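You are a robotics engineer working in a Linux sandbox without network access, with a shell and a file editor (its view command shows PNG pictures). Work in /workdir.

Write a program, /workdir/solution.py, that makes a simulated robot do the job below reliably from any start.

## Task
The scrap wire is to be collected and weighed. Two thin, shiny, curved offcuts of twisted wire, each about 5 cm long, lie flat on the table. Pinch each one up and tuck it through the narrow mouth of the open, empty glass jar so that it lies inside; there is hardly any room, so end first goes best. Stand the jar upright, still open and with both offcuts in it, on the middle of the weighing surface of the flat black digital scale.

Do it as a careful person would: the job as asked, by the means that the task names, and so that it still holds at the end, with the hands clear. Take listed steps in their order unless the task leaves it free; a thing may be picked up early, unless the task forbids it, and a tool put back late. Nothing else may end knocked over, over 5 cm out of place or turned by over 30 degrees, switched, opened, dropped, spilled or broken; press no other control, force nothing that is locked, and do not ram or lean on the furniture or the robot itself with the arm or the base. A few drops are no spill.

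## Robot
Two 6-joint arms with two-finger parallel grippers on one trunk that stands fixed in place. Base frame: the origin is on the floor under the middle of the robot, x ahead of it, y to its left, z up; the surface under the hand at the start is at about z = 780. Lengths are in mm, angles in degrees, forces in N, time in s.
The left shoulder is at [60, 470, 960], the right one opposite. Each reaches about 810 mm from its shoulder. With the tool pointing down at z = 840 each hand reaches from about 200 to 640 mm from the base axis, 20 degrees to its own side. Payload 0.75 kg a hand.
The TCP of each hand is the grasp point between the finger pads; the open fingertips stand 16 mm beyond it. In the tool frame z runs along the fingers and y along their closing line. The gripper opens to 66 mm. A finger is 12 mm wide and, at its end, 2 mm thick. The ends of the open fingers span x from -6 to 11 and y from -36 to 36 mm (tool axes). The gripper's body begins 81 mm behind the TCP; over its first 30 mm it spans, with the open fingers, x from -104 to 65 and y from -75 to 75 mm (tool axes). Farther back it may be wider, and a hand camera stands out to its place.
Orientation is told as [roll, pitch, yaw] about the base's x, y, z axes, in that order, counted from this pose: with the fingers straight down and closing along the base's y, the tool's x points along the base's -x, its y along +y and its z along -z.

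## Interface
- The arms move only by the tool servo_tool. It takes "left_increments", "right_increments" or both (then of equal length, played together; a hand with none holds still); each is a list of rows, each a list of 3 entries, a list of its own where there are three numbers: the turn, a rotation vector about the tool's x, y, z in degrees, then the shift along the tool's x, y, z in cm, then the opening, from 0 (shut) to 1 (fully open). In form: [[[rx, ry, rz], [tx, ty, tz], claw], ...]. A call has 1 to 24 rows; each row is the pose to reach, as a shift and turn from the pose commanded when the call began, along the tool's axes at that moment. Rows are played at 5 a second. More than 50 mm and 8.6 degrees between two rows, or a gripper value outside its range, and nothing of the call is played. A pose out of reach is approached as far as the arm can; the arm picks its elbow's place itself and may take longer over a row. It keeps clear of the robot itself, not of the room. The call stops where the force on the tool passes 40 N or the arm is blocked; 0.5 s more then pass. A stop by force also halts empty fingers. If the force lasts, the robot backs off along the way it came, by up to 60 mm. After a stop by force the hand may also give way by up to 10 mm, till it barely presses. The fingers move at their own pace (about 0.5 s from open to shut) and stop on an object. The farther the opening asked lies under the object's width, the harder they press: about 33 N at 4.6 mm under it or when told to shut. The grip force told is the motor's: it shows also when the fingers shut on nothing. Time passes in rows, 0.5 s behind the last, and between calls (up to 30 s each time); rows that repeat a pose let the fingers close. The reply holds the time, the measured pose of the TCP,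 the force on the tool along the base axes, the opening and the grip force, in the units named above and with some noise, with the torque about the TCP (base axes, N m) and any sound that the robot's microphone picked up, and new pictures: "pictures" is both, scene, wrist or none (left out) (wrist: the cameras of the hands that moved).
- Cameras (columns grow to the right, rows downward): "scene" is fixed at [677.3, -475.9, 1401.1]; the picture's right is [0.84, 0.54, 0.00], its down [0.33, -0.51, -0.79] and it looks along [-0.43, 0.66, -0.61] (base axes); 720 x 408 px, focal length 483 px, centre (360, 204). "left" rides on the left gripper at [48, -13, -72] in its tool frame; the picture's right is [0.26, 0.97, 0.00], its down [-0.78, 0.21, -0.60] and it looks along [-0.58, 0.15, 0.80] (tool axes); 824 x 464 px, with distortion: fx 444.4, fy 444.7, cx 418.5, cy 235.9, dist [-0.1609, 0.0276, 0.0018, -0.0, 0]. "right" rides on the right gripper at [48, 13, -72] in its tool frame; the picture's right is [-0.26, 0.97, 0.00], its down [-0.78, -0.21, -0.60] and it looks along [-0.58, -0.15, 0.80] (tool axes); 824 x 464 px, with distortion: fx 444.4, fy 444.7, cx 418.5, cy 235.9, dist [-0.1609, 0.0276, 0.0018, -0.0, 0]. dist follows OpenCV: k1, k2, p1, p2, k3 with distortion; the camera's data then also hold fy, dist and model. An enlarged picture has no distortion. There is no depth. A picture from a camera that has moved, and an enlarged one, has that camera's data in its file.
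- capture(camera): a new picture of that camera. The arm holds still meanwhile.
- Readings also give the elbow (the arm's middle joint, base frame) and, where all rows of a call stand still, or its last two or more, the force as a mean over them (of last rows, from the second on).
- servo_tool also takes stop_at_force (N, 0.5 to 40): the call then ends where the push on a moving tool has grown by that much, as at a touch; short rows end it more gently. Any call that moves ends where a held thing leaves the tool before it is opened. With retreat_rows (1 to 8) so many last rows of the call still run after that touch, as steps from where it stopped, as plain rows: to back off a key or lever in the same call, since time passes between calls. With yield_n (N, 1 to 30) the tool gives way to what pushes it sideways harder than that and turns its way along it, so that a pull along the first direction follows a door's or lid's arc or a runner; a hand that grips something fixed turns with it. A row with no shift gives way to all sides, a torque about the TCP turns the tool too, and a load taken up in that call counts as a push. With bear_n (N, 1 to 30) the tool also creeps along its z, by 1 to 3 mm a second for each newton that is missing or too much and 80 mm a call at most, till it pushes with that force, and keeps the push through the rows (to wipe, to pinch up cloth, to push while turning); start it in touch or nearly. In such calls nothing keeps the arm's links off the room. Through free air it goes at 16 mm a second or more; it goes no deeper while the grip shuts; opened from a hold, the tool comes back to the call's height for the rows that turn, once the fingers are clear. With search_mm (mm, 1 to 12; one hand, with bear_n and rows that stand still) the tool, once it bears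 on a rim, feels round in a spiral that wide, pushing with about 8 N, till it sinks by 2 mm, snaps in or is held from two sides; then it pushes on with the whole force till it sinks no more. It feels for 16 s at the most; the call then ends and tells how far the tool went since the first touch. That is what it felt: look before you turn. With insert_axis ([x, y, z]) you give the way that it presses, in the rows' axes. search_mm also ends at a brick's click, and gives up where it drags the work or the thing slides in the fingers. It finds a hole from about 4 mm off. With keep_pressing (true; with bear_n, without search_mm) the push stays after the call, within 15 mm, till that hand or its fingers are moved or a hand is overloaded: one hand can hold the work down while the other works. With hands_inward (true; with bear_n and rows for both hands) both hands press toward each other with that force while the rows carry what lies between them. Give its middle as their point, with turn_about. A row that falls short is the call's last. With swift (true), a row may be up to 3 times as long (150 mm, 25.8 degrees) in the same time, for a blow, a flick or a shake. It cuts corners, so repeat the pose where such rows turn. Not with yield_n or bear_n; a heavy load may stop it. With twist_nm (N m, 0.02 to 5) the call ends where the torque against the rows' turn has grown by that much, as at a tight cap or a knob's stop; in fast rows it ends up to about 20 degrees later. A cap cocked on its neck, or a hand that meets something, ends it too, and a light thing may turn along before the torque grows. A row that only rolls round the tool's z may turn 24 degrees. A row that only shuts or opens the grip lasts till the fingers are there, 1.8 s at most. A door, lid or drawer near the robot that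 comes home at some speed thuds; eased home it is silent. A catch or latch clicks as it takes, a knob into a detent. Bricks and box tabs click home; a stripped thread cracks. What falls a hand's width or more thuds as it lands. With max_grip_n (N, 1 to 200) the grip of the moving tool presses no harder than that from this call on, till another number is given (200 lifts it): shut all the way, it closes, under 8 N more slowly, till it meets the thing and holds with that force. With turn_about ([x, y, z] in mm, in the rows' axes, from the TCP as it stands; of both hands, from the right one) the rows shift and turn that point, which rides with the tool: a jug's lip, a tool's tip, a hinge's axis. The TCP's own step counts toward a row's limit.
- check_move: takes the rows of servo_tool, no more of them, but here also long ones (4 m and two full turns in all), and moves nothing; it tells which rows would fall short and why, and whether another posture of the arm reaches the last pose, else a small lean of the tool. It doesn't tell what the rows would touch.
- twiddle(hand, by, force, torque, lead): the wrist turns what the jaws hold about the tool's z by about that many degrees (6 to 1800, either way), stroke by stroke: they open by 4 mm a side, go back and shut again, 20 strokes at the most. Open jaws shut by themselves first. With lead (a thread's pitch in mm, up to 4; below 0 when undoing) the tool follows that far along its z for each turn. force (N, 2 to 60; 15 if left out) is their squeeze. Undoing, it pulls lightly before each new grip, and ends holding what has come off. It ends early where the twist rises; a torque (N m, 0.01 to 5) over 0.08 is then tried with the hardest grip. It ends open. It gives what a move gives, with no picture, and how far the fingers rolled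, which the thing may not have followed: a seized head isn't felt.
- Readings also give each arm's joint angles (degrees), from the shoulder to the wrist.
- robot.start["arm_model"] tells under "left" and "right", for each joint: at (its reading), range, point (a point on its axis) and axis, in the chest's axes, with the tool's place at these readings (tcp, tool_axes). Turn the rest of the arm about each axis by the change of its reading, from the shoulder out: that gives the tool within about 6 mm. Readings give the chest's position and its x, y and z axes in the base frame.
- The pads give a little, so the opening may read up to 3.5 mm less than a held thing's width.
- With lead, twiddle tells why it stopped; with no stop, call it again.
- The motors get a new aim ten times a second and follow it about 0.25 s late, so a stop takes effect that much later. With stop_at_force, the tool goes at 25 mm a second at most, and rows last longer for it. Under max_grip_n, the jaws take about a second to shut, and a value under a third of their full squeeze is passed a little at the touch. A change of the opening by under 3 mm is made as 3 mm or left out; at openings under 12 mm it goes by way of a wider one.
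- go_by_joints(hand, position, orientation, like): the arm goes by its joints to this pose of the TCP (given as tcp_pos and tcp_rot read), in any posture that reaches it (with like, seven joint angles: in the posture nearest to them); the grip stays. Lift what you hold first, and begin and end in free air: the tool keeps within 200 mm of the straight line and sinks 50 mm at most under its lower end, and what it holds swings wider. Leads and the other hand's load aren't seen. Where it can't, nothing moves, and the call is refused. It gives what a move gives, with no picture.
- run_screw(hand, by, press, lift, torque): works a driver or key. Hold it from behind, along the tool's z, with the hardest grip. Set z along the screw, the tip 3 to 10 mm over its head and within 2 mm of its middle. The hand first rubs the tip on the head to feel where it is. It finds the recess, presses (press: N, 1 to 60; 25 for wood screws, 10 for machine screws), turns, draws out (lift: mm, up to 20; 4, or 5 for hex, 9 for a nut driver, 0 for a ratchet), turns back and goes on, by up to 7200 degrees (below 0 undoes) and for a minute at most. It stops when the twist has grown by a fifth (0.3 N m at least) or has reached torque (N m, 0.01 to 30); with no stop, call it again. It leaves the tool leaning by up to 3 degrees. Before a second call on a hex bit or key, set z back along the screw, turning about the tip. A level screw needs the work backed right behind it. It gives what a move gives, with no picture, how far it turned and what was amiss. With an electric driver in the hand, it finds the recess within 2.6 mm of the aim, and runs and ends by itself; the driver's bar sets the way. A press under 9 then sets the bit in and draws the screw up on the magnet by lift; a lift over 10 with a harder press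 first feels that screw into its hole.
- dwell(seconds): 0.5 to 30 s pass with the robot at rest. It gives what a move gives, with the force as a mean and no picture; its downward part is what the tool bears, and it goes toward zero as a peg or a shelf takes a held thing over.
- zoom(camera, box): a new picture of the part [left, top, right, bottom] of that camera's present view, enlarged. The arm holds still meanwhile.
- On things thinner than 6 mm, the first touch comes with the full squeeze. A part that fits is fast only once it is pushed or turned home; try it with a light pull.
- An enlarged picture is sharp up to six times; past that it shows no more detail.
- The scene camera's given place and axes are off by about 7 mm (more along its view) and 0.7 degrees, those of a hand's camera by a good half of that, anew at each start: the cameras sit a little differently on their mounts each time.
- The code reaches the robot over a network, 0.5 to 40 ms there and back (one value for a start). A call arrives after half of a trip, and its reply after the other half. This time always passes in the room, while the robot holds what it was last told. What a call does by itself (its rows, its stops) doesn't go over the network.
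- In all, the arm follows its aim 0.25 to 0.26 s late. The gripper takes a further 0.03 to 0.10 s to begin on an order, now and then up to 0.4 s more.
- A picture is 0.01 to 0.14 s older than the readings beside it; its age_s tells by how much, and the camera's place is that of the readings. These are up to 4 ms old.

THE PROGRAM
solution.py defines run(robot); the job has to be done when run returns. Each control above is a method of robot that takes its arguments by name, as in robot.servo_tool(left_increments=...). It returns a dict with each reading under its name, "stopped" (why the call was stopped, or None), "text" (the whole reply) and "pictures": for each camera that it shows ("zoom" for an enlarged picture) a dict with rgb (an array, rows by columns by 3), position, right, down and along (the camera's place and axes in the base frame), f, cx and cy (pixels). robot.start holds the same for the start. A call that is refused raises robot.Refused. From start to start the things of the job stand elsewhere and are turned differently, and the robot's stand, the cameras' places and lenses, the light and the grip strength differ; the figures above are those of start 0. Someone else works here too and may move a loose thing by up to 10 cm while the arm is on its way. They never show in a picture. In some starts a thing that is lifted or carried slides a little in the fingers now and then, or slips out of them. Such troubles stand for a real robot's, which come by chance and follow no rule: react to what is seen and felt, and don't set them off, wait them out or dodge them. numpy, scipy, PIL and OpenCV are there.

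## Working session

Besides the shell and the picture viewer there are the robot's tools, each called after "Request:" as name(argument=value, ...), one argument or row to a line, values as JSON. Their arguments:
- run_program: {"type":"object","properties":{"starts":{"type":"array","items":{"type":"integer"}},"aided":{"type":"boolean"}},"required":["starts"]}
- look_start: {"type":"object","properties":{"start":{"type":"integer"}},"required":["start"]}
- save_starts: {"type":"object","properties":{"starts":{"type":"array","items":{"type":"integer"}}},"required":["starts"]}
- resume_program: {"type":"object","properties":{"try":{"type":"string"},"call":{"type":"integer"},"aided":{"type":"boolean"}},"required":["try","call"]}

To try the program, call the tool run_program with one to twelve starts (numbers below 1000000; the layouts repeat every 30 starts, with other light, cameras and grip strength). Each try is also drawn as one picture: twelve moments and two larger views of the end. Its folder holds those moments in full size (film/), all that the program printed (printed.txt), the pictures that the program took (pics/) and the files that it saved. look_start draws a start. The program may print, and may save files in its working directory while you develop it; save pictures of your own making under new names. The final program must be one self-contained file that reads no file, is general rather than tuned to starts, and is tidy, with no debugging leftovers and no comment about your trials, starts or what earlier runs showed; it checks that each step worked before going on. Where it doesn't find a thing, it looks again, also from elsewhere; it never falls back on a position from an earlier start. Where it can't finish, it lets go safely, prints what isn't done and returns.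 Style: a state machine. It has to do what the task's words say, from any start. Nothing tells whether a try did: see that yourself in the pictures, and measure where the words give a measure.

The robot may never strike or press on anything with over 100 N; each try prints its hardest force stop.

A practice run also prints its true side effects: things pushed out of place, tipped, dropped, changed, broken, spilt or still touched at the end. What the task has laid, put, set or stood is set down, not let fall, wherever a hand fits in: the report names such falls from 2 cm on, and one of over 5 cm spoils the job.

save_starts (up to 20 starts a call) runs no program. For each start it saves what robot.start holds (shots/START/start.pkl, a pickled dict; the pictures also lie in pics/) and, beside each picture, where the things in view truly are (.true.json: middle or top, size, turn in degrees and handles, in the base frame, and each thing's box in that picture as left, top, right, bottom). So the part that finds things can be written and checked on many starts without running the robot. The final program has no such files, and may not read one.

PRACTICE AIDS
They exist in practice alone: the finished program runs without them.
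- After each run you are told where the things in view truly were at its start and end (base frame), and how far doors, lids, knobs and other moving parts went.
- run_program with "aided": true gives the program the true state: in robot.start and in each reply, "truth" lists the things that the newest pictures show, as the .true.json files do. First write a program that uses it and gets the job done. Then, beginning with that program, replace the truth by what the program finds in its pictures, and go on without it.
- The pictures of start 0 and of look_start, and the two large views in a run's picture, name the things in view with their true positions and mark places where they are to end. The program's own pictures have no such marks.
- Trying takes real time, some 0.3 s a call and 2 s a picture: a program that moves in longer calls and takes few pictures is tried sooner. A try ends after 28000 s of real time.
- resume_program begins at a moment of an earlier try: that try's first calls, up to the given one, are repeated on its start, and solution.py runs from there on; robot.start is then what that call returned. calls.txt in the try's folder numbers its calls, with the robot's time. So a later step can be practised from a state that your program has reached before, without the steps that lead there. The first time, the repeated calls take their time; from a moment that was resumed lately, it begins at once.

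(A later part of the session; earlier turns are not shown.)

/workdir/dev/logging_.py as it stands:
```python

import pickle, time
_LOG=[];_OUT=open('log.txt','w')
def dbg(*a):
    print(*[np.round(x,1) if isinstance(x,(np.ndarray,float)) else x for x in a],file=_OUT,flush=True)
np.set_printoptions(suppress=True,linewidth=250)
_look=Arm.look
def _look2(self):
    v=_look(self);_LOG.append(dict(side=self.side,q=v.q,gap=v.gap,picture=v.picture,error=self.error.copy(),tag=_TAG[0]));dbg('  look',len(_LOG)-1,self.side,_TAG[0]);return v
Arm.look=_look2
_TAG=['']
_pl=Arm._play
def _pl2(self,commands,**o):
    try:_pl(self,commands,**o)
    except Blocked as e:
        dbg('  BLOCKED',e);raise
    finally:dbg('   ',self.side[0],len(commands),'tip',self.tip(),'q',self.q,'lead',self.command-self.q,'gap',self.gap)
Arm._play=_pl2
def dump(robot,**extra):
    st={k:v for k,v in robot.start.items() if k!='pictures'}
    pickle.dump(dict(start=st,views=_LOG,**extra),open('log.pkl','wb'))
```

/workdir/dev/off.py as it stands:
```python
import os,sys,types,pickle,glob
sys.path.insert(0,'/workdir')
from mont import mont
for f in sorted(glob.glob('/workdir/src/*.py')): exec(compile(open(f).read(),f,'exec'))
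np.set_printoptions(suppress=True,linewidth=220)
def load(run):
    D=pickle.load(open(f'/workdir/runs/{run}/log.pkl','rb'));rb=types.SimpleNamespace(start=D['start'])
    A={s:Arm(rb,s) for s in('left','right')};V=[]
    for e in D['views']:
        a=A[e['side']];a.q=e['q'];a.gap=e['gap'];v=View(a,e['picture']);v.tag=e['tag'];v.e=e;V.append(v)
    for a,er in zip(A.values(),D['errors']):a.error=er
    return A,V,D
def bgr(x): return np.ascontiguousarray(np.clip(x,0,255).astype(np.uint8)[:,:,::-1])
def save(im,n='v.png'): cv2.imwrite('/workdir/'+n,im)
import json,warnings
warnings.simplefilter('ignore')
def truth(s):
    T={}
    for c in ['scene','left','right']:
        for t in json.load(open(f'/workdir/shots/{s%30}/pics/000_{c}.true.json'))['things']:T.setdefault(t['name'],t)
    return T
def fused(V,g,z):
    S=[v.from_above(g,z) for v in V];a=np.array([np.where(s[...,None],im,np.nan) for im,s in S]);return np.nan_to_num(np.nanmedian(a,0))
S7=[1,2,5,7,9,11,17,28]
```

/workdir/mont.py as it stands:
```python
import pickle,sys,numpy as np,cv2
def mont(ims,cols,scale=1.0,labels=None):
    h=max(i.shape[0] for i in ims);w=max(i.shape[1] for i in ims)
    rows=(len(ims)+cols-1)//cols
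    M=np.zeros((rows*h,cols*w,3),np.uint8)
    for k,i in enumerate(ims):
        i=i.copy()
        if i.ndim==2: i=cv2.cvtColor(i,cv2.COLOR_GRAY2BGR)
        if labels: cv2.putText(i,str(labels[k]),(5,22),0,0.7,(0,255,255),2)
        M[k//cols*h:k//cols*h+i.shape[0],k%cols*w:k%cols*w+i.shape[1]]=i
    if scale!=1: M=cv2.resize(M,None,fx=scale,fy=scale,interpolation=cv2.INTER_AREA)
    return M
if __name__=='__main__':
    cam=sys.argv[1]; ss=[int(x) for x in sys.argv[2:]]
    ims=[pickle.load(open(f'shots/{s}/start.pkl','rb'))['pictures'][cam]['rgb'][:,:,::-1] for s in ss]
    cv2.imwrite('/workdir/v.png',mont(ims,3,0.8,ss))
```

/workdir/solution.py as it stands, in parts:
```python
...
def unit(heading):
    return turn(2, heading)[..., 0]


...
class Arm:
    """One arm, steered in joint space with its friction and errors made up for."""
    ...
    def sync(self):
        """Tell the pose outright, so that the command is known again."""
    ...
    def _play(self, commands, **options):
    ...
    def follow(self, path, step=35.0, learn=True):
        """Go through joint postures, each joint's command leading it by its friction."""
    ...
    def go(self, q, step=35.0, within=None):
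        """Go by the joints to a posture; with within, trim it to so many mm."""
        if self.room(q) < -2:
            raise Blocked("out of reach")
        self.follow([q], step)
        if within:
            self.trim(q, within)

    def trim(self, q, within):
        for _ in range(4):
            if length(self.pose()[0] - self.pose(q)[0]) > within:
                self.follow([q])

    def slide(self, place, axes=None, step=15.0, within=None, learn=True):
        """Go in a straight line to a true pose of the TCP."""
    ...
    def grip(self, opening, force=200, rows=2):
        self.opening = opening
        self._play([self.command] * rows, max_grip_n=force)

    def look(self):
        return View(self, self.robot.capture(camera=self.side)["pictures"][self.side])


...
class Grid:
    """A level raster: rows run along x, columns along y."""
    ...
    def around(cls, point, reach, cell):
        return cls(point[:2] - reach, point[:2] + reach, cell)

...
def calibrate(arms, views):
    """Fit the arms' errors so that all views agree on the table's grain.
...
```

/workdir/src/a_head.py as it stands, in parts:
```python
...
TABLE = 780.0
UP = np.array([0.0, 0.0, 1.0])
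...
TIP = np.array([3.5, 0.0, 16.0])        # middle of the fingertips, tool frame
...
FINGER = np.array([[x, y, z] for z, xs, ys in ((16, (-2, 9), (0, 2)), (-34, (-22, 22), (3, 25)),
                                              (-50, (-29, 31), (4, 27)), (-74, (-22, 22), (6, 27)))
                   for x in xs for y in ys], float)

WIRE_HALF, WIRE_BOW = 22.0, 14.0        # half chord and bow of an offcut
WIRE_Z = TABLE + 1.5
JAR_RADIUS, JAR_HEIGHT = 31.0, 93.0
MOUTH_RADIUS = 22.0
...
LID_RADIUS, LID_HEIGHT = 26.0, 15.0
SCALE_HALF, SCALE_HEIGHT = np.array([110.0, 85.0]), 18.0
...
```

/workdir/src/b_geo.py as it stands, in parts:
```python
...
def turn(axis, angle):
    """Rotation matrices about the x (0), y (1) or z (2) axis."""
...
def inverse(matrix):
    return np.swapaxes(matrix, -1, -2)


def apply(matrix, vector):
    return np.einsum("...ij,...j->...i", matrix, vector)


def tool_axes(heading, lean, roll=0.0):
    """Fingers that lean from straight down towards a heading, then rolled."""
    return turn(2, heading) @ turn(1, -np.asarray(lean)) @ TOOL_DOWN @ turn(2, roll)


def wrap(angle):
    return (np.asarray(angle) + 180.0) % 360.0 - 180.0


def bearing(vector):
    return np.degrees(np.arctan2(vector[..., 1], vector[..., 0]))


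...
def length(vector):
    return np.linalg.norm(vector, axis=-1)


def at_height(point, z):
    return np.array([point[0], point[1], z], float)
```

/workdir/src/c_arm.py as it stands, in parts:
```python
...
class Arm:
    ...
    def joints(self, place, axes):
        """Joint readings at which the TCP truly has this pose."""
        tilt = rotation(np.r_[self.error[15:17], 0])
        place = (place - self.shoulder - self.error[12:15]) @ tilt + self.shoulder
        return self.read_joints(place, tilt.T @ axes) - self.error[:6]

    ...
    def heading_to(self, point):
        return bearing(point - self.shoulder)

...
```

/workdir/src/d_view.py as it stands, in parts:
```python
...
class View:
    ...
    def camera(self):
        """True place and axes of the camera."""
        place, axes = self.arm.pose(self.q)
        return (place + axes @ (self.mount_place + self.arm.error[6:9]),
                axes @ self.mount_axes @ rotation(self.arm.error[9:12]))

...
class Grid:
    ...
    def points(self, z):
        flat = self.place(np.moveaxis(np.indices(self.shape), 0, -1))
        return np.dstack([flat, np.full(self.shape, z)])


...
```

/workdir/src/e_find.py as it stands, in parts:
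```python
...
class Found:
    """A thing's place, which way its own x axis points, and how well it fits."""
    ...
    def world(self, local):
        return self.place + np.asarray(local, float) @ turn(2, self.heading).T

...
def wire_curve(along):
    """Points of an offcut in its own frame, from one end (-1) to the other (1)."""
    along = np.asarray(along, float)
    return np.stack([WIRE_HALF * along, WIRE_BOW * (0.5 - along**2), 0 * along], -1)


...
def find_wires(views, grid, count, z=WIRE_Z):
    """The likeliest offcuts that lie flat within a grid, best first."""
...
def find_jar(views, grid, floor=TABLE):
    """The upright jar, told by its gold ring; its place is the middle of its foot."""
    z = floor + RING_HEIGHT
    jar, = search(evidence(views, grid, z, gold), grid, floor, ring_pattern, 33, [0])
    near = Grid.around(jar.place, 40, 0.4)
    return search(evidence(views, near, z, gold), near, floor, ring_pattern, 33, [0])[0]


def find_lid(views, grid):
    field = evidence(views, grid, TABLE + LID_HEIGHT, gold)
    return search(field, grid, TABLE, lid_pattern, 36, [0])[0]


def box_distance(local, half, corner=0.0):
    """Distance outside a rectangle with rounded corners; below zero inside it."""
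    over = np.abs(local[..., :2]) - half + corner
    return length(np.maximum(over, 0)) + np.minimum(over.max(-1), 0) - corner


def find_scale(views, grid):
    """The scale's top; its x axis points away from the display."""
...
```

View /workdir/start0/pics/000_scene.png

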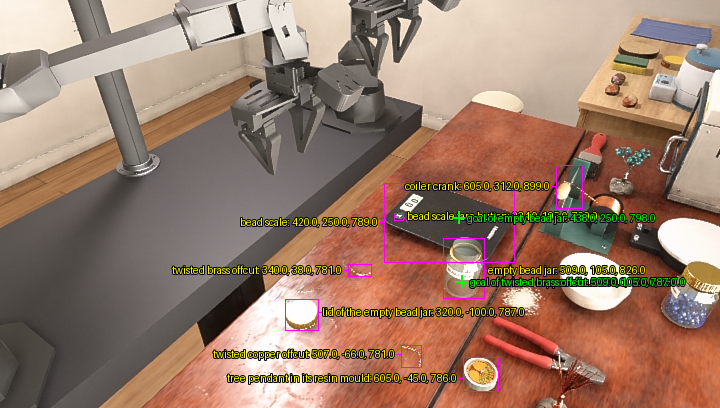

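```bash
cd /workdir && cat > src/f_plan.py <<'EOF'


# ---------------------------------------------------------------- planning

def choices(*ranges):
    """All combinations of some values, one flat array for each range."""
    return [part.ravel() for part in np.meshgrid(*(np.array(r, float) for r in ranges))]


def spaced(low, high, pitch):
    return np.linspace(low, high, int(abs(high - low) / pitch) + 2)


def finger_points(gap):
    """Points along the edges of both fingers, tool frame."""
    rings = (FINGER + [0, gap / 2, 0]).reshape(-1, 4, 3)
    one = np.vstack([np.linspace(a, b, count).reshape(-1, 3)
                     for a, b, count in zip(rings, rings[1:], (13, 3, 3))])
    return np.vstack([one, one * [1, -1, 1]])


BODY = np.vstack([np.transpose(choices(spaced(*x, 18), spaced(*y, 18), z)) for x, y, z in BODY_BOXES])


def placed(points, place, axes):
    """Tool points in the base frame, for one pose or many."""
    return np.asarray(place)[..., None, :] + points @ inverse(axes)


def column_distance(outside, above):
    """Distance from a thing that stands on the table."""
    return np.hypot(np.maximum(outside, 0), np.maximum(above, 0)) + np.minimum(np.maximum(outside, above), 0)


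class Bench:
    """What is known to stand on the table."""

    def __init__(self, jar, lid, scale, wires):
        self.jar, self.lid, self.scale, self.wires = jar, lid, scale, wires

    def distance(self, points, jar=True):
        """How near a set of points comes to the things that stand up from the table."""
        z = points[..., 2] - TABLE
        far = max(thing.place[0] for thing in [self.jar, self.scale] + self.wires)
        gaps = [column_distance(box_distance(self.scale.local(points), SCALE_HALF), z - SCALE_HEIGHT),
                column_distance(length((points - self.lid.place)[..., :2]) - LID_RADIUS, z - LID_HEIGHT),
                column_distance(max(far + 70, self.scale.place[0] + 160) - points[..., 0], z - 100)]
        if jar:
            gaps.append(column_distance(length((points - self.jar.place)[..., :2]) - JAR_RADIUS,
                                        points[..., 2] - self.jar.place[2] - JAR_HEIGHT))
        return np.min(gaps, axis=(0, -1))

    def clearance(self, place, axes, gap, jar=True):
        """How near the hand comes to anything, but for the fingers to the table."""
        body = placed(BODY, place, axes)
        return np.minimum.reduce([self.distance(body), body[..., 2].min(-1) - TABLE,
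                                  self.distance(placed(finger_points(gap), place, axes), jar)])


def shortfall(value, wanted):
    return np.maximum(wanted - value, 0) / wanted


@dataclass
class Pinch:
    """How to take an offcut: where along it, and the tool's axes in the offcut's frame."""
    arm: Arm
    along: float
    axes: np.ndarray
    cost: float = 0.0

    def pose(self, wire):
        """The TCP's pose with the fingertips' lower edge on the table at the offcut."""
        axes = turn(2, wire.heading) @ self.axes
        edges = apply(axes[..., None, :, :], TIP + np.array([[-5.5, 0, 0], [5.5, 0, 0]]))
        low = edges[..., 2].min(-1)
        weight = np.exp((low[..., None] - edges[..., 2]) / 3)[..., None]
        contact = (edges * weight).sum(-2) / weight.sum(-2)
        contact[..., 2] = low + WIRE_Z - TABLE
        return wire.world(wire_curve(self.along)) - contact, axes

    def held(self):
        """The offcut's points in the tool frame, once the pads have lined it up."""
        tangent = bearing(wire_curve(self.along + 0.01) - wire_curve(self.along - 0.01))
        skew = wrap(2 * (bearing(self.axes[:, 1]) - 90 - tangent)) / 2
        spot = wire_curve(self.along)
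        place, axes = self.pose(Found(np.zeros(3), 0.0, 1.0))
        return ((WIRE - spot) @ turn(2, skew).T + spot - place) @ axes


@dataclass
class Tuck:
    """How to let an offcut go: the TCP's offset from the jar's foot, and its axes."""
    offset: np.ndarray
    axes: np.ndarray
    radius: float
    cost: float


def plan_tuck(arm, held, bench):
    """The best way to hang a held offcut end first into the jar, or None."""
    swing, lean, roll = choices(range(-60, 61, 15), range(20, 66, 5), range(-165, 180, 15))
    axes = tool_axes(arm.heading_to(bench.jar.place) + swing, lean, roll)
    wire = held @ inverse(axes)
    middle = wire[..., :2].mean(1)
    for step in range(2, 30):
        farthest = length(wire[..., :2] - middle[:, None]).argmax(1)
        middle += (wire[np.arange(len(wire)), farthest, :2] - middle) / (step + 1)
    radius = length(wire[..., :2] - middle[:, None]).max(1)
    fingers = finger_points(RELEASE_GAP) @ inverse(axes)
    outside = length(fingers[..., :2] - middle[:, None]) - (MOUTH_RADIUS - RIM_MARGIN)
    height = (np.minimum(8 * outside, RIM_MARGIN) - fingers[..., 2]).max(1)
    offset = np.c_[-middle, JAR_HEIGHT + height]
    depth = -(height + wire[..., 2].mean(1))
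    room = np.minimum(arm.room(arm.joints(bench.jar.place + offset, axes)),
                      arm.room(arm.joints(bench.jar.place + offset + 45 * UP, axes)))
    cost = (radius - 8) / 3 - depth / 10 + 3 * shortfall(room, 15)**2 + np.abs(swing) / 90
    cost[(radius > MOUTH_RADIUS - 4) | (room < 0) | (depth < 0)] = np.inf
    for i in np.argsort(cost)[:40]:
        if cost[i] < np.inf and bench.clearance(bench.jar.place + offset[i], axes[i], RELEASE_GAP, False) > 12:
            return Tuck(offset[i], axes[i], radius[i], cost[i])
    return None


def plan_pinch(arms, wire, bench):
    """The best way to pinch up an offcut so that it can be tucked in, or None."""
    spot, sense, skew, lean, roll, tilt = choices((-0.25, 0, 0.25, 0.45, 0.65), (-1, 1), (-15, 0, 15),
                                                  range(5, 36, 5), (0, 180), (-7, 0, 7))
    along = -sense * spot
    tangent = bearing(sense[:, None] * (wire_curve(along + 0.01) - wire_curve(along - 0.01)))
    local = turn(2, tangent + skew) @ turn(0, tilt) @ tool_axes(0, lean, roll)
    place, axes = Pinch(None, along, local).pose(wire)
    plain = (np.abs(spot - 0.45) * 2 + np.abs(skew) / 20 + np.abs(tilt) / 3.5 + np.abs(lean - 25) / 25)
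    options = []
    for arm in arms:
        room = np.minimum(arm.room(arm.joints(place, axes)), arm.room(arm.joints(place + 45 * UP, axes)))
        usable = np.flatnonzero(room > 0)
        clear = bench.clearance(place[usable], axes[usable], PINCH_GAP)
        cost = plain[usable] + 3 * shortfall(room[usable], 15)**2 + 8 * shortfall(clear, 25)**2
        options += [Pinch(arm, along[i], local[i], c) for i, c, gap in zip(usable, cost, clear) if gap > 8]
    plans = []
    for pinch in sorted(options, key=lambda pinch: pinch.cost)[:150]:
        if tuck := plan_tuck(pinch.arm, pinch.held(), bench):
            pinch.cost += tuck.cost
            plans.append(pinch)
            if len(plans) == 25:
                break
    return min(plans, key=lambda pinch: pinch.cost, default=None)
EOF
python - <<'EOF'
s=open('/workdir/src/a_head.py').read()
s=s.replace("""WIRE_HALF, WIRE_BOW""","""# The rail, the camera and the motor side of the gripper's body: x, y and z ranges.
BODY_BOXES = [((-26, 26), (-75, 75), (-74, -112)), ((30, 68), (-34, 34), (-70, -112)),
              ((-42, -30), (-32, 32), (-84, -130)), ((-112, -50), (-32, 32), (-94, -130))]
PINCH_GAP, RELEASE_GAP, RIM_MARGIN = 20.0, 12.0, 5.0

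WIRE_HALF, WIRE_BOW""",1)
open('/workdir/src/a_head.py','w').write(s)
EOF
cat > dev/t2.py <<'EOF'
exec(open('/workdir/dev/off.py').read())
import time
A,V,D=load('007_start1')
for a in A.values():a.error=a.error*0
print(A['left'].limits)
def desc(arm,place,axes):
    z=axes[:,2];lean=np.degrees(np.arccos(-z[2]));h=bearing(z);roll=bearing((tool_axes(h,lean).T@axes)[:,0])
    return f"sw{wrap(h-arm.heading_to(place)):4.0f} L{lean:3.0f} R{roll:5.0f} room{arm.room(arm.joints(place,axes)):3.0f}"
for s in range(30):
    T=truth(s);F=lambda n,z,dh=0:Found(at_height(T[n]['centre'],z),T[n]['yaw']+dh,1)
    W=[F('twisted copper offcut',WIRE_Z),F('twisted brass offcut',WIRE_Z)]
    sc=F('bead scale',798);sc.heading=0
    B=Bench(F('empty bead jar',TABLE),F('lid of the empty bead jar',TABLE),sc,W)
    for w in W:
        t=time.time();p=plan_pinch(A.values(),w,B)
        if not p: print(s,'NONE');continue
        k=plan_tuck(p.arm,p.held(),B);pl,ax=p.pose(w)
        wz=(p.held()@k.axes.T+k.offset)[:,2]-JAR_HEIGHT
        print(s,p.arm.side[0],f'al{p.along:5.2f} c{p.cost:4.1f}',desc(p.arm,pl,ax),f'tilt{np.degrees(ax[2,1]):3.0f} cl{B.clearance(pl,ax,20):3.0f} | ',desc(p.arm,B.jar.place+k.offset,k.axes),f'r{k.radius:3.0f} z {wz.min():.0f} {wz.max():.0f} t{time.time()-t:.1f}')
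EOF
python dev/t2.py
```

```text
[[-175.  175.]
 [-104.   70.]
 [   2.  178.]
 [-175.  175.]
 [-105.  126.]
 [-175.  175.]]
0 r al-0.65 c 0.6 sw -29 L 30 R  180 room 22 tilt  0 cl 25 |  sw   0 L 50 R  -45 room 13 r  9 z -23 19 t1.6
0 r al-0.65 c 0.6 sw -17 L 25 R -180 room 20 tilt  0 cl 53 |  sw -15 L 55 R  -45 room 13 r  8 z -22 20 t1.5
1 r al 0.65 c 0.8 sw -20 L 25 R  180 room 18 tilt  0 cl 39 |  sw  30 L 55 R   45 room 22 r  8 z -22 20 t1.4
1 r al 0.45 c 0.8 sw -44 L 30 R  180 room 22 tilt  0 cl 33 |  sw  -0 L 40 R   45 room 20 r 11 z -23 17 t1.5
2 r al 0.65 c 0.9 sw -23 L 25 R  180 room 12 tilt  0 cl 53 |  sw -30 L 55 R   45 room 20 r  8 z -22 20 t1.7
2 r al 0.45 c 0.7 sw  27 L 25 R  180 room 24 tilt  0 cl 38 |  sw  -1 L 45 R   30 room 13 r 10 z -20 20 t1.4
3 l al-0.65 c 1.6 sw -18 L 25 R  180 room 16 tilt  0 cl 24 |  sw  30 L 55 R  -45 room 13 r  8 z -22 20 t1.3
3 r al 0.45 c 0.7 sw  30 L 35 R  180 room 15 tilt  0 cl 26 |  sw  -0 L 40 R   45 room 12 r 10 z -23 17 t1.3
4 r al 0.45 c 0.6 sw  32 L 35 R  180 room 19 tilt  0 cl 27 |  sw  -0 L 40 R   45 room 19 r 10 z -23 17 t1.3
4 l al 0.65 c 0.8 sw  94 L 25 R  180 room 20 tilt  0 cl 43 |  sw -30 L 55 R   45 room 21 r  8 z -22 20 t1.4
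5 r al-0.45 c 1.2 sw  -2 L 25 R   -0 room 11 tilt  0 cl 23 |  sw  16 L 45 R  150 room 15 r 10 z -19 21 t1.5
5 r al-0.45 c 1.1 sw  71 L 35 R  180 room 19 tilt  0 cl 19 |  sw   0 L 40 R  -45 room 18 r 10 z -23 17 t1.9
6 r al 0.45 c 0.7 sw -83 L 35 R   -0 room 24 tilt  0 cl 26 |  sw  -1 L 40 R -135 room 16 r 10 z -22 18 t1.4
6 r al-0.45 c 0.7 sw -39 L 35 R   -0 room 24 tilt  0 cl 37 |  sw   1 L 40 R  135 room 16 r 10 z -22 18 t1.5
7 r al-0.45 c 1.0 sw  28 L 30 R  180 room 14 tilt  0 cl 23 |  sw  16 L 40 R  -45 room 14 r 11 z -23 17 t2.0
7 r al 0.45 c 1.1 sw  15 L 35 R  180 room 10 tilt  0 cl 24 |  sw -16 L 40 R   45 room 14 r 10 z -23 17 t1.3
8 r al 0.65 c 0.8 sw -14 L 25 R  180 room 15 tilt  0 cl 38 |  sw  30 L 55 R   45 room 21 r  8 z -22 20 t1.3
8 r al-0.65 c 0.8 sw  36 L 25 R  180 room 22 tilt  0 cl 25 |  sw  30 L 55 R  -45 room 21 r  8 z -22 20 t1.4
9 NONE
9 r al 0.65 c 1.6 sw   7 L 35 R    0 room 14 tilt  0 cl 30 |  sw  -1 L 45 R -135 room 16 r  9 z -24 18 t1.4
10 r al 0.45 c 0.7 sw 106 L 35 R   -0 room 15 tilt  0 cl 37 |  sw  -1 L 40 R -135 room 17 r 10 z -22 18 t1.3
10 l al-0.65 c 0.9 sw  44 L 30 R  180 room 19 tilt  0 cl 40 |  sw  30 L 50 R  -45 room 20 r  9 z -23 19 t1.3
11 r al-0.45 c 1.0 sw 136 L 35 R    0 room 18 tilt  0 cl 37 |  sw  16 L 40 R  135 room 12 r 10 z -22 18 t1.4
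11 r al-0.45 c 1.0 sw 128 L 25 R   -0 room 16 tilt  0 cl 24 |  sw -30 L 45 R  150 room 20 r 10 z -19 21 t1.6
12 r al 0.65 c 0.8 sw -34 L 25 R  180 room 18 tilt  0 cl 47 |  sw -30 L 55 R   45 room 23 r  8 z -22 20 t1.3
12 r al 0.45 c 0.8 sw   8 L 25 R    0 room 22 tilt  0 cl 25 |  sw -16 L 45 R -150 room 16 r 10 z -19 21 t1.3
13 r al-0.45 c 0.9 sw  90 L 25 R   -0 room 11 tilt  0 cl 27 |  sw   1 L 45 R  150 room 15 r 10 z -19 21 t1.8
13 r al-0.45 c 0.6 sw  14 L 25 R  180 room 18 tilt  0 cl 38 |  sw   1 L 45 R  -30 room 14 r 10 z -20 20 t1.5
14 r al-0.65 c 0.9 sw -25 L 30 R  180 room 10 tilt  0 cl 24 |  sw   0 L 50 R  -45 room 14 r  9 z -23 19 t1.3
14 l al-0.65 c 0.8 sw  95 L 25 R  180 room 30 tilt  0 cl 53 |  sw  30 L 55 R  -45 room 15 r  8 z -22 20 t1.3
15 l al 0.45 c 3.5 sw  38 L 20 R   -0 room  8 tilt  0 cl 18 |  sw  29 L 45 R -150 room 17 r 11 z -19 20 t1.7
15 r al 0.45 c 0.6 sw  24 L 25 R  180 room 16 tilt  0 cl 53 |  sw  -1 L 45 R   30 room 14 r 10 z -20 20 t1.4
16 r al-0.45 c 1.7 sw 108 L 35 R    0 room 20 tilt  0 cl 22 |  sw  16 L 40 R  135 room 14 r 10 z -22 18 t2.4
16 l al 0.45 c 0.7 sw 102 L 35 R   -0 room 16 tilt  0 cl 37 |  sw  -1 L 40 R -135 room 19 r 10 z -22 18 t1.4
17 r al 0.65 c 0.8 sw  17 L 35 R -180 room 17 tilt  0 cl 23 |  sw  -0 L 50 R   45 room 13 r  9 z -24 19 t1.3
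17 r al 0.45 c 0.7 sw   7 L 25 R    0 room 20 tilt  0 cl 38 |  sw  -1 L 45 R -150 room 13 r 10 z -19 21 t1.5
18 r al-0.45 c 0.5 sw -50 L 35 R  180 room 17 tilt  0 cl 27 |  sw   0 L 45 R  -45 room 15 r  9 z -22 20 t1.4
18 l al 0.45 c 0.8 sw  72 L 35 R  180 room 36 tilt  0 cl 27 |  sw -16 L 40 R   45 room 14 r 10 z -23 17 t1.4
19 r al 0.65 c 0.8 sw -24 L 25 R  180 room 16 tilt  0 cl 38 |  sw -30 L 55 R   45 room 22 r  8 z -22 20 t1.2
19 r al 0.45 c 1.5 sw -34 L 25 R    0 room 18 tilt  0 cl 19 |  sw  30 L 45 R -150 room 22 r 10 z -19 21 t1.2
20 r al 0.45 c 0.6 sw -14 L 25 R  180 room 14 tilt  0 cl 38 |  sw  -1 L 45 R   30 room 16 r 10 z -20 20 t1.3
20 r al-0.45 c 4.1 sw  62 L 26 R  -16 room  7 tilt -7 cl 43 |  sw   1 L 45 R  150 room 17 r  9 z -20 21 t5.0
21 r al 0.45 c 0.5 sw  55 L 35 R  180 room 28 tilt  0 cl 27 |  sw  -0 L 45 R   45 room 14 r  9 z -22 20 t1.3
21 r al 0.65 c 5.1 sw  13 L 36 R  168 room 15 tilt  7 cl 14 |  sw  -0 L 45 R   45 room 15 r 10 z -25 15 t0.5
22 r al 0.45 c 0.8 sw -17 L 30 R  180 room 15 tilt  0 cl 29 |  sw  -0 L 40 R   45 room 15 r 11 z -23 17 t1.2
22 r al-0.45 c 0.6 sw  35 L 35 R -180 room 17 tilt  0 cl 27 |  sw   0 L 40 R  -45 room 15 r 10 z -23 17 t1.2
23 r al 0.45 c 0.8 sw   1 L 25 R    0 room 12 tilt  0 cl 45 |  sw  -1 L 45 R -150 room 15 r 10 z -19 21 t1.2
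23 r al 0.45 c 0.6 sw -74 L 30 R  180 room 27 tilt  0 cl 25 |  sw  -0 L 45 R   45 room 16 r 10 z -22 19 t1.1
24 r al-0.45 c 0.6 sw  13 L 35 R  180 room 13 tilt  0 cl 27 |  sw   0 L 45 R  -45 room 16 r  9 z -22 20 t1.3
24 r al-0.45 c 0.6 sw -53 L 30 R  180 room 22 tilt  0 cl 40 |  sw   0 L 45 R  -45 room 16 r 10 z -22 19 t1.2
25 r al 0.65 c 1.0 sw  15 L 30 R -180 room 11 tilt  0 cl 24 |  sw  30 L 55 R   45 room 21 r  8 z -22 21 t1.1
25 r al-0.65 c 1.0 sw-110 L 30 R   -0 room 17 tilt  0 cl 30 |  sw  31 L 50 R  135 room 23 r  9 z -22 20 t1.1
26 r al-0.45 c 0.6 sw -43 L 35 R  180 room 21 tilt  0 cl 27 |  sw   0 L 40 R  -45 room 16 r 10 z -23 17 t1.2
26 l al 0.45 c 1.3 sw  -5 L 25 R    0 room 11 tilt  0 cl 21 |  sw -16 L 45 R -150 room 16 r 10 z -19 21 t1.4
27 r al 0.25 c 5.8 sw -94 L 26 R -164 room 10 tilt -7 cl 19 |  sw  -1 L 40 R   60 room 18 r 14 z -21 13 t6.2
27 l al-0.65 c 0.8 sw  54 L 25 R  180 room 31 tilt  0 cl 41 |  sw -30 L 55 R  -45 room 17 r  8 z -22 20 t1.2
28 r al 0.45 c 1.4 sw -57 L 25 R   -0 room 30 tilt  0 cl 20 |  sw -31 L 45 R -150 room 21 r 10 z -19 21 t1.6
28 l al-0.45 c 2.3 sw  58 L 35 R  180 room 31 tilt  0 cl 18 |  sw -30 L 45 R  -45 room 20 r  9 z -22 20 t3.3
29 r al-0.65 c 0.8 sw  34 L 25 R  180 room 15 tilt  0 cl 53 |  sw -30 L 55 R  -45 room 21 r  8 z -22 20 t1.2
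29 l al 0.45 c 0.6 sw -24 L 25 R  180 room 22 tilt  0 cl 35 |  sw  -1 L 45 R   30 room 18 r 10 z -20 20 t1.1
```

```bash
cd /workdir && cat > dev/e5.py <<'EOF'
SURVEY=[(520,160,1020,0,20,160),(460,280,980,0,15,90),(320,220,1020,0,0,40),(280,100,1020,0,0,-20),(300,70,1020,-70,25,-120),(360,10,980,80,25,-40),(440,130,1020,0,38,-160)]
def survey(arm):
    s=1 if arm.side=='left' else -1;V=[]
    for x,y,z,dh,lean,roll in SURVEY:
        p=np.array([x,y*s,z],float)
        q=arm.joints(p,tool_axes(arm.heading_to(p)+dh*s,lean,roll*s))
        arm.go(q);V.append(arm.look())
    arm.go(arm.PARK)
    return V
def travel(arm,goal,B,step=35,within=None):
    for lift in (0,4,8,12,18,25):
        up=np.array([0,-lift,0,0,0,0.])
        path=[arm.q,arm.q+up,goal+up,goal]
        S=np.vstack([np.linspace(a,b,n) for a,b,n in zip(path,path[1:],(6,30,6))])
        pl,ax=arm.pose(S)
        c=np.minimum(B.clearance(pl,ax,arm.gap),B.distance(pl[:,None])-25)
        low=pl[:,2].min()-TABLE
        if c[6:36].min()>=min(30,c[0]-2,c[-1]-2) and low>min(50,pl[0,2]-TABLE-2,pl[-1,2]-TABLE-2):break
    dbg('travel lift',lift,c.min(),low)
    arm.follow(path[1:],step)
    if within:arm.trim(goal,within)
def zoom(robot,p,name,r=45):
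    P=robot.start['pictures']['scene'];d=p-np.array(P['position']);z=d@P['along']
    u=P['cx']+P['f']*(d@P['right'])/z;v=P['cy']+P['f']*(d@P['down'])/z
    u=np.clip(u,r*1.5,719-r*1.5);v=np.clip(v,r,407-r)
    im=robot.zoom(camera='scene',box=[int(u-1.5*r),int(v-r),int(u+1.5*r),int(v+r)])['pictures']['zoom']['rgb']
    cv2.imwrite(f'z_{name}.png',im[:,:,::-1])
def run(robot):
    A=[Arm(robot,'left'),Arm(robot,'right')]
    for a in A:a.sync();a.go(a.PARK)
    _TAG[0]='survey'
    V=survey(A[0])+survey(A[1])
    r,used=calibrate(A,V)
    W=find_wires(V,Grid((220,-380),(650,300),0.8),2)
    G=Grid((220,-380),(650,480),1.5)
    B=Bench(find_jar(V,G),find_lid(V,G),find_scale(V,Grid((200,-200),(680,560),3)),W)
    dbg(r,B.jar,B.lid,B.scale,W)
    try:
      for k,w in enumerate(W):
        p=plan_pinch(A,w,B);arm=p.arm;dbg('PINCH',arm.side,p.along,p.cost)
        pl,ax=p.pose(w)
        arm.grip(PINCH_GAP)
        travel(arm,arm.joints(pl+45*UP,ax),B,within=2)
        _TAG[0]='hover';v=arm.look()
        w2,=find_wires([v],Grid.around(w.place,50,0.8),1);dbg(w,w2)
        if w2.score>0.35:w=w2
        pl,ax=p.pose(w)
        arm.slide(pl+12*UP,ax,within=1);dbg('err',arm.pose()[0]-pl);_TAG[0]='low';arm.look()
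        arm.slide(pl-8*UP,ax,step=5,learn=False);dbg('err',arm.pose()[0]-pl);_TAG[0]='down';arm.look();zoom(robot,pl,f'{k}a')
        arm.grip(0,force=(200,10)[k],rows=8);dbg('err',arm.pose()[0]-pl);_TAG[0]='shut';arm.look();zoom(robot,pl,f'{k}b')
        arm._play=lambda c,**o:Arm._play(arm,c,**o)
        arm.slide(pl+45*UP,ax,learn=False);_TAG[0]='lifted';arm.look();_LOG[-1]['held']=p.held();zoom(robot,pl+45*UP,f'{k}c')
        t=plan_tuck(arm,p.held(),B);dbg(t)
        tp=B.jar.place+t.offset
        travel(arm,arm.joints(tp+45*UP,t.axes),B,within=1);_TAG[0]='over';arm.look();_LOG[-1]['held']=p.held();zoom(robot,tp,f'{k}d')
        arm.slide(tp,t.axes,step=8,within=1);dbg('err',arm.pose()[0]-tp);_TAG[0]='in';arm.look();zoom(robot,tp,f'{k}e')
        arm.grip(RELEASE_GAP,rows=5);_TAG[0]='released';arm.look();zoom(robot,tp-30*UP,f'{k}f')
        arm.slide(tp+45*UP,t.axes)
        q=arm.joints(B.jar.place+170*UP-60*unit(arm.heading_to(tp)),tool_axes(arm.heading_to(tp),35,170))
        travel(arm,q,B);_TAG[0]='inside';arm.look()
        travel(arm,arm.PARK,B)
    finally:
      dump(robot,errors=[a.error for a in A],B={k:[vars(x) for x in v] if k=='wires' else vars(v) for k,v in vars(B).items()})
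EOF
cat src/*.py dev/logging_.py dev/e5.py > solution.py
```

```text
(no output)
```

Request:
run_program(
  starts=[0],
)

```text
start 0: the program ran to its end; ended at 155 s after 102 calls; force stops 0; side effects: none; picture: runs/008_start0/film.png
truly, at the start (base frame, mm): twisted copper offcut middle [507.0, -66.0, 781.0], turned -25.0 degrees; empty bead jar middle [509.0, 105.0, 826.0], turned 4.0 degrees; twisted brass offcut middle [340.0, 38.0, 781.0], turned 6.0 degrees; bead scale pan top [438.0, 250.0, 798.0], turned -90.0 degrees; lid of the empty bead jar middle [320.0, -100.0, 787.0], turned -90.0 degrees; bead scale tare button middle [334.0, 195.0, 799.0], slid to -0.0 (shut 0.0, open 2.0); bead scale middle [420.0, 250.0, 789.0], turned -90.0 degrees; coiler crank middle [605.0, 312.0, 899.0], turned to 0.0 degrees (shut 0.0, open 360.0); tree pendant in its resin mould middle [605.0, -45.0, 786.0], turned -90.0 degrees
truly, at the end (base frame, mm): twisted copper offcut middle [506.0, 105.0, 787.0], turned 70.0 degrees; empty bead jar middle [509.0, 105.0, 826.0], turned 4.0 degrees; twisted brass offcut middle [507.0, 92.0, 785.0], turned 178.0 degrees; bead scale pan top [438.0, 250.0, 798.0], turned -90.0 degrees; coiler crank middle [605.0, 312.0, 899.0], turned to 0.0 degrees (shut 0.0, open 360.0); trailing bead plant middle [603.0, -397.0, 837.0], turned -90.0 degrees; flat copper tree middle [608.0, -511.0, 821.0], turned -90.0 degrees; bead scale middle [420.0, 250.0, 789.0], turned -90.0 degrees; bead scale tare button middle [334.0, 195.0, 799.0], slid to -0.0 (shut 0.0, open 2.0); mixed chip tree middle [710.0, -417.0, 843.0], turned -90.0 degrees; small bead plant middle [592.0, -686.0, 815.0], turned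 -90.0 degrees; coiler reel middle [678.0, 400.0, 820.0], turned to 0.0 degrees (shut 0.0, open 360.0); lime bead wisteria middle [712.0, -544.0, 850.0], turned -90.0 degrees; lacy copper tree middle [651.0, -289.0, 846.0], turned -90.0 degrees; dusting brush middle [605.0, 680.0, 788.0], turned -90.0 degrees; turquoise sapling set in fresh resin middle [688.0, 568.0, 830.0], turned -90.0 degrees
truly, parts that move: bead scale tare button slides from 0 (shut) to 2 (open) mm: -0 at the start, -0 to -0 on the way, -0 at the end; coiler crank turns from 0 (shut) to 360 (open) degrees: 0 at the start, 0 to 0 on the way, 0 at the end; coiler reel turns from 0 (shut) to 360 (open) degrees: 0 at the start, 0 to 0 on the way, 0 at the end; turntable switch slides from 0 (shut) to 16 (open) mm: 0 at the start, 0 to 0 on the way, 0 at the end
```

```bash
cd /workdir && sed -n '/look 13/,$p' runs/008_start0/log.txt | cut -c1-260; cat runs/008_start0/printed.txt; python - <<'EOF'
exec(open('/workdir/dev/off.py').read())
fs=sorted(glob.glob('runs/008_start0/z_*.png'));print(cv2.imread(fs[0]).shape)
save(mont([cv2.imread(f) for f in fs],4,0.6,[f[-6:-4] for f in fs]))
EOF
```

```text
  look 13 right survey
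    r 18 tip [ 379.3 -469.1 1078.8] q [  0.2 -10.4  95.   -0.1  90.2   0.1] lead [-0.2 -1.7 -0.6 -0.1 -0.  -0.4] gap 65.9
0.2 Found(place=array([511. , 105.2, 780. ]), heading=np.float64(0.0), score=0.6359849572181702) Found(place=array([322. , -99.5, 780. ]), heading=np.float64(0.0), score=0.8734049201011658) Found(place=array([422., 250., 798.]), heading=0.0, score=0.6541349291
PINCH left 0.6 0.8
    l 2 tip [ 381.5  470.6 1083.9] q [  0.  -11.   94.5  -0.   90.1   0.2] lead [-0.1 -1.2 -0.3 -0.2  0.1 -0.3] gap 19.7
travel lift 0 58.9 60.3
    l 31 tip [331.   32.6 827.7] q [  62.8   26.2  100.2  -19.8   32.7 -135.9] lead [ 0.2 -0.1 -0.  -0.3 -0.2 -0. ] gap 19.7
  look 14 left hover
Found(place=array([342.4,  36.3, 781.5]), heading=np.float64(184.0), score=0.6205304861068726) Found(place=array([341.2,  36.7, 781.5]), heading=np.float64(184.0), score=0.6897181868553162)
    l 4 tip [330.2  32.3 794.6] q [  62.9   30.1  101.3  -23.1   28.1 -131.9] lead [ 0.2 -0.2  0.1 -0.3 -0.1  0.4] gap 19.7
err [ 0.6 -0.4 12.2]
  look 15 left low
    l 6 tip [330.   31.6 781.6] q [  63.1   31.7  101.7  -25.8   26.  -128.8] lead [ 0.1  0.7 -0.1 -0.1 -0.4  0.1] gap 20.2
err [ 0.3 -1.  -0.8]
  look 16 left down
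    l 8 tip [332.1  32.8 781.5] q [  62.9   31.8  101.5  -26.1   26.2 -128.6] lead [ 0.2  0.6  0.1  0.2 -0.7 -0.1] gap 1.5
err [ 2.3  0.1 -0.9]
  look 17 left shut
    l 5 tip [327.5  33.9 821.6] q [  63.1   26.7  100.6  -20.2   32.6 -135.5] lead [ 0.  -2.5 -0.9  0.1  0.3 -0.2] gap 1.5
  look 18 left lifted
Tuck(offset=array([ -1.20590955,   6.88236525, 114.4152267 ]), axes=array([[ 0.51452953,  0.80554022,  0.29387806],
       [ 0.63226128, -0.12489963, -0.76462132],
       [-0.57922797,  0.57922797, -0.57357644]]), radius=np.float64(8.499819445735548), cost=np.float64(0.3713574356539158))
travel lift 4 41.4 54.7
    l 19 tip [517.  102.9 926.9] q [  27.3   25.3   94.8   71.2   35.5 -137.7] lead [-0.2 -0.4 -0.5  0.7  0.  -0.3] gap 1.5
    l 2 tip [517.  103.9 927.4] q [  27.1   25.3   94.8   71.5   35.9 -138. ] lead [ 0.  -2.1  0.3  0.4 -0.3 -0. ] gap 1.5
    l 2 tip [515.5 103.  925.9] q [  27.3   25.2   95.3   72.4   35.4 -138.3] lead [ 0.2 -2.2 -0.2 -0.3 -0.2  0.9] gap 1.5
    l 2 tip [516.  103.5 926.1] q [  27.3   25.2   95.    71.2   35.5 -137.2] lead [ 0.2 -2.2 -0.7  0.4 -0.2  0.2] gap 1.5
    l 2 tip [516.6 102.4 927.6] q [  27.3   25.2   95.    72.1   35.4 -138.4] lead [ 0.2 -2.2 -0.7 -0.3 -0.2  0.4] gap 1.5
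  look 19 left over
    l 7 tip [516.2 102.4 884.1] q [  27.4   29.7   97.1   81.4   33.6 -149.9] lead [ 0.1 -0.1 -0.2 -0.1 -0.1  0.6] gap 1.5
err [-0.2  0.3  0.9]
  look 20 left in
    l 5 tip [516.5 103.  882.9] q [  27.5   29.7   97.2   81.1   33.3 -149.4] lead [ 0.1 -0.2 -0.2  0.1  0.3  0.1] gap 12.6
  look 21 left released
    l 5 tip [515.3 102.1 923.1] q [  27.5   25.6   95.    71.4   35.4 -136.9] lead [ 0.1 -2.6 -0.7  0.5  0.2 -0.4] gap 12.6
travel lift 4 36.4 154.4
    l 19 tip [473.3 134.9 940.3] q [  38.8   13.8  100.     1.    31.3 -167.7] lead [ 0.2 -0.  -0.1 -0.3 -0.1  0.1] gap 12.6
  look 22 left inside
travel lift 0 58.6 171.4
    l 30 tip [ 381.   470.1 1080.1] q [ -0.1 -10.7  94.9   0.2  90.1  -0.2] lead [-0.2 -1.7 -0.6  0.1  0.   0.3] gap 12.6
PINCH right -0.6 0.6
    r 2 tip [ 381.1 -470.7 1084.5] q [  0.1 -11.1  94.6  -0.3  90.4   0.1] lead [-0.1 -1.  -0.2  0.1 -0.2 -0.3] gap 19.9
travel lift 0 39.4 59.9
    r 29 tip [498.9 -56.2 827.5] q [  48.5   39.9   77.6  -23.7   39.  -130.4] lead [ 0.2 -0.3 -0.9  0.1  0.  -0.3] gap 19.9
  look 23 right hover
Found(place=array([509.1, -64.8, 781.5]), heading=np.float64(338.0), score=0.5198418498039246) Found(place=array([508. , -64.4, 781.5]), heading=np.float64(340.0), score=0.5891806483268738)
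    r 4 tip [498.  -57.2 794.7] q [  48.    42.7   79.2  -24.3   34.2 -130.3] lead [ 0.  -0.3 -0.2 -0.7 -0.1  0.6] gap 19.9
err [-0.2  0.  11.9]
  look 24 right low
    r 5 tip [498.6 -55.6 782.8] q [  48.4   44.2   79.3  -27.1   32.7 -127.5] lead [ 0.1  0.5 -0.2  0.2 -0.5 -0.2] gap 20.4
err [ 0.3  1.7 -0.1]
  look 25 right down
    r 8 tip [498.9 -53.6 782.9] q [  48.4   44.2   79.4  -26.8   32.  -128. ] lead [ 0.1  0.5 -0.3 -0.   0.2  0.3] gap 1.9
err [ 0.5  3.5 -0.1]
  look 26 right shut
    r 5 tip [495.7 -58.3 817.3] q [  48.2   40.3   78.7  -22.4   37.7 -133.4] lead [-0.1 -2.7 -1.  -0.   0.7  0. ] gap 1.9
  look 27 right lifted
Tuck(offset=array([ -1.89437923,  -4.9921904 , 113.28005632]), axes=array([[ 0.27593755, -0.83689649,  0.47271844],
       [-0.79400656,  0.07869063,  0.60279463],
       [-0.54167522, -0.54167522, -0.64278761]]), radius=np.float64(8.802585177679818), cost=np.float64(0.023491869467057405))
travel lift 4 40.3 49.6
    r 19 tip [515.8 109.1 927.2] q [ 51.8  51.9  43.6   0.9  34.7 -42. ] lead [ 0.  -0.2 -0.7  0.4  0.1 -0.1] gap 1.9
    r 2 tip [515.5 108.5 921.9] q [ 51.8  52.2  43.8   0.8  34.8 -42.3] lead [-0.3 -0.4 -0.9  0.4  0.4 -0.7] gap 1.9
    r 2 tip [517.1 106.9 921.4] q [ 51.5  52.4  43.6   1.4  35.1 -43.1] lead [-0.2 -2.2 -0.8  0.   0.3 -0. ] gap 1.9
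    r 2 tip [517.4 105.6 921.4] q [ 51.5  52.2  43.8   1.   35.2 -42.5] lead [-0.2 -2.2 -1.  -0.2  0.1  0.3] gap 1.9
    r 2 tip [518.1 105.8 922.8] q [ 51.5  52.1  43.7   0.8  35.  -42.4] lead [-0.2 -2.3 -1.   0.6 -0.2 -0.5] gap 1.9
  look 28 right over
    r 7 tip [517.8 106.9 880.3] q [ 51.5  54.7  46.9   1.5  29.5 -42.9] lead [-0.2 -0.7  0.6  0.3 -1.1 -0.2] gap 1.9
err [ 0.3 -0.1 -0.7]
  look 29 right in
    r 5 tip [517.5 106.6 877.1] q [ 51.4  54.8  47.2   1.9  29.1 -43.4] lead [-0.1 -0.8  0.2 -0.1 -0.7  0.2] gap 11.8
  look 30 right released
    r 5 tip [518.6 104.5 916. ] q [ 51.3  52.9  43.2   1.3  35.8 -42.8] lead [-0.  -3.  -0.6 -0.3 -0.4  0.5] gap 11.8
travel lift 0 30.4 148.4
    r 30 tip [479.2  67.7 931. ] q [ 51.9  45.7  47.6   0.4  52.9 173.4] lead [ 0.1 -2.9 -0.4  0.1  0.3 -0. ] gap 11.8
  look 31 right inside
travel lift 0 50.5 162.3
    r 23 tip [ 382.5 -471.8 1080.3] q [ -0.2 -10.8  95.1  -0.2  89.8  -0.2] lead [-0.  -1.8  0.1 -0.1  0.2 -0.1] gap 11.8
(408, 720, 3)
```

View /workdir/v.png

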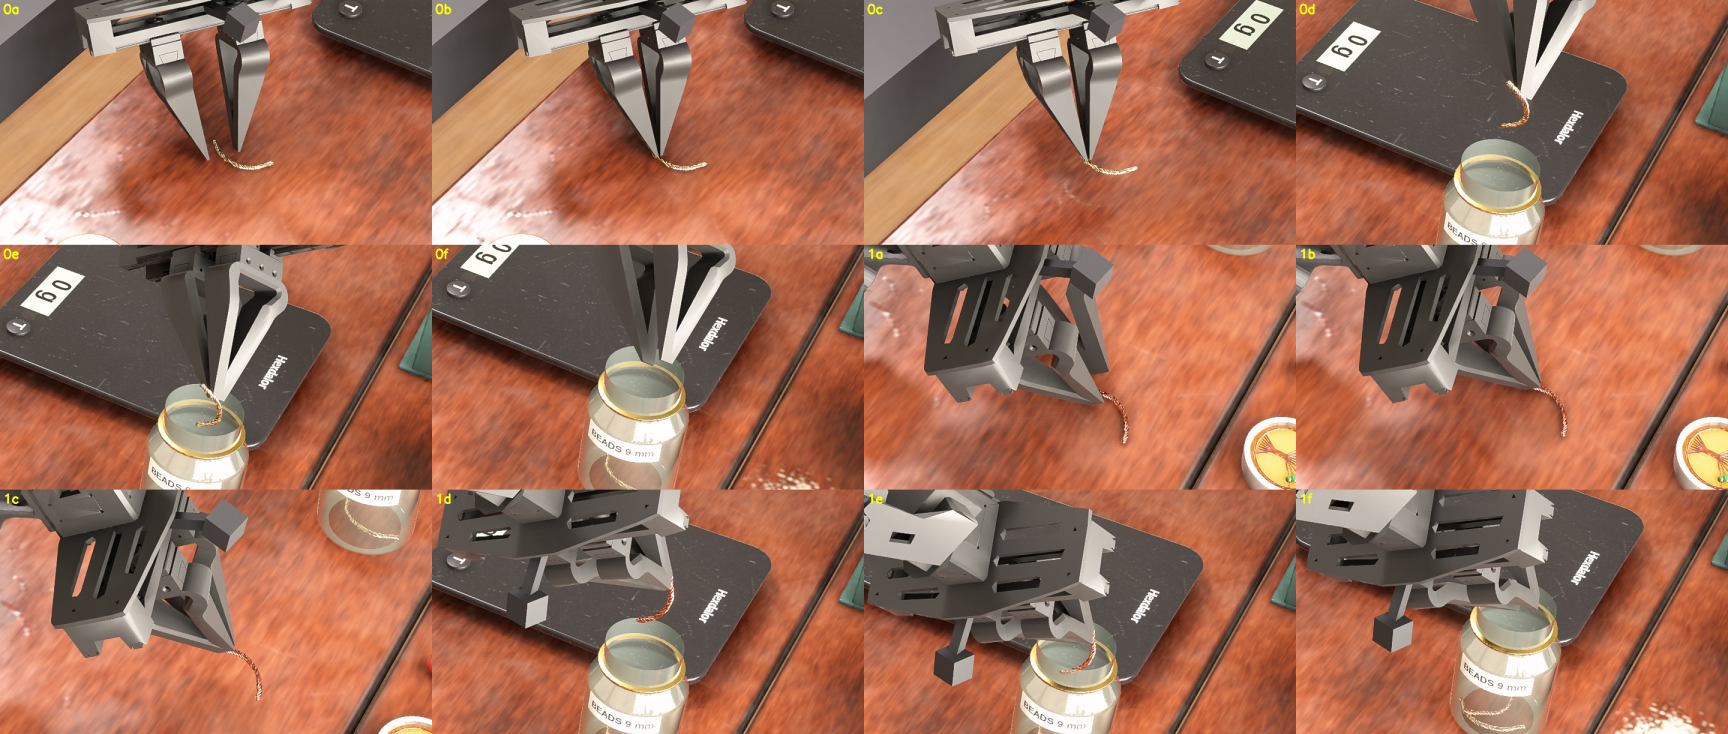

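```bash
cd /workdir && cat >> dev/off.py <<'EOF'
def proj(v,P):
    pl,ax=v.camera();p=v.picture;K=np.array([[p['f'],0,p['cx']],[0,p.get('fy',p['f']),p['cy']],[0,0,1.]])
    return cv2.projectPoints(((np.asarray(P,float).reshape(-1,3)-pl)@ax),np.zeros(3),np.zeros(3),K,np.array(p.get('dist',np.zeros(5)),float))[0][:,0]
def dots(im,v,P,c=(0,255,0),r=1):
    for u in proj(v,P):
        if np.abs(u).max()<3000:cv2.circle(im,tuple(int(round(x)) for x in u),r,c,-1)
    return im
def circ(c,r,n=24): return c+r*unit(np.arange(n)*360/n)
EOF
python - <<'EOF'
exec(open('/workdir/dev/off.py').read())
A,V,D=load('008_start0');jar=D['B']['jar']['place']
ims=[];L=[]
for i in [14,16,18,19,20,22,23,25,27,28,29,31]:
    v=V[i];im=bgr(v.rgb)
    if 'held' in v.e: dots(im,v,placed(v.e['held'],*v.arm.pose(v.q)))
    dots(im,v,circ(jar+78*UP,24.25),(255,0,0));dots(im,v,circ(jar+93*UP,22),(255,0,255))
    ims.append(im);L.append(f'{i} {v.tag}')
save(mont(ims,3,0.75,L))
EOF
```

```text
(no output)
```

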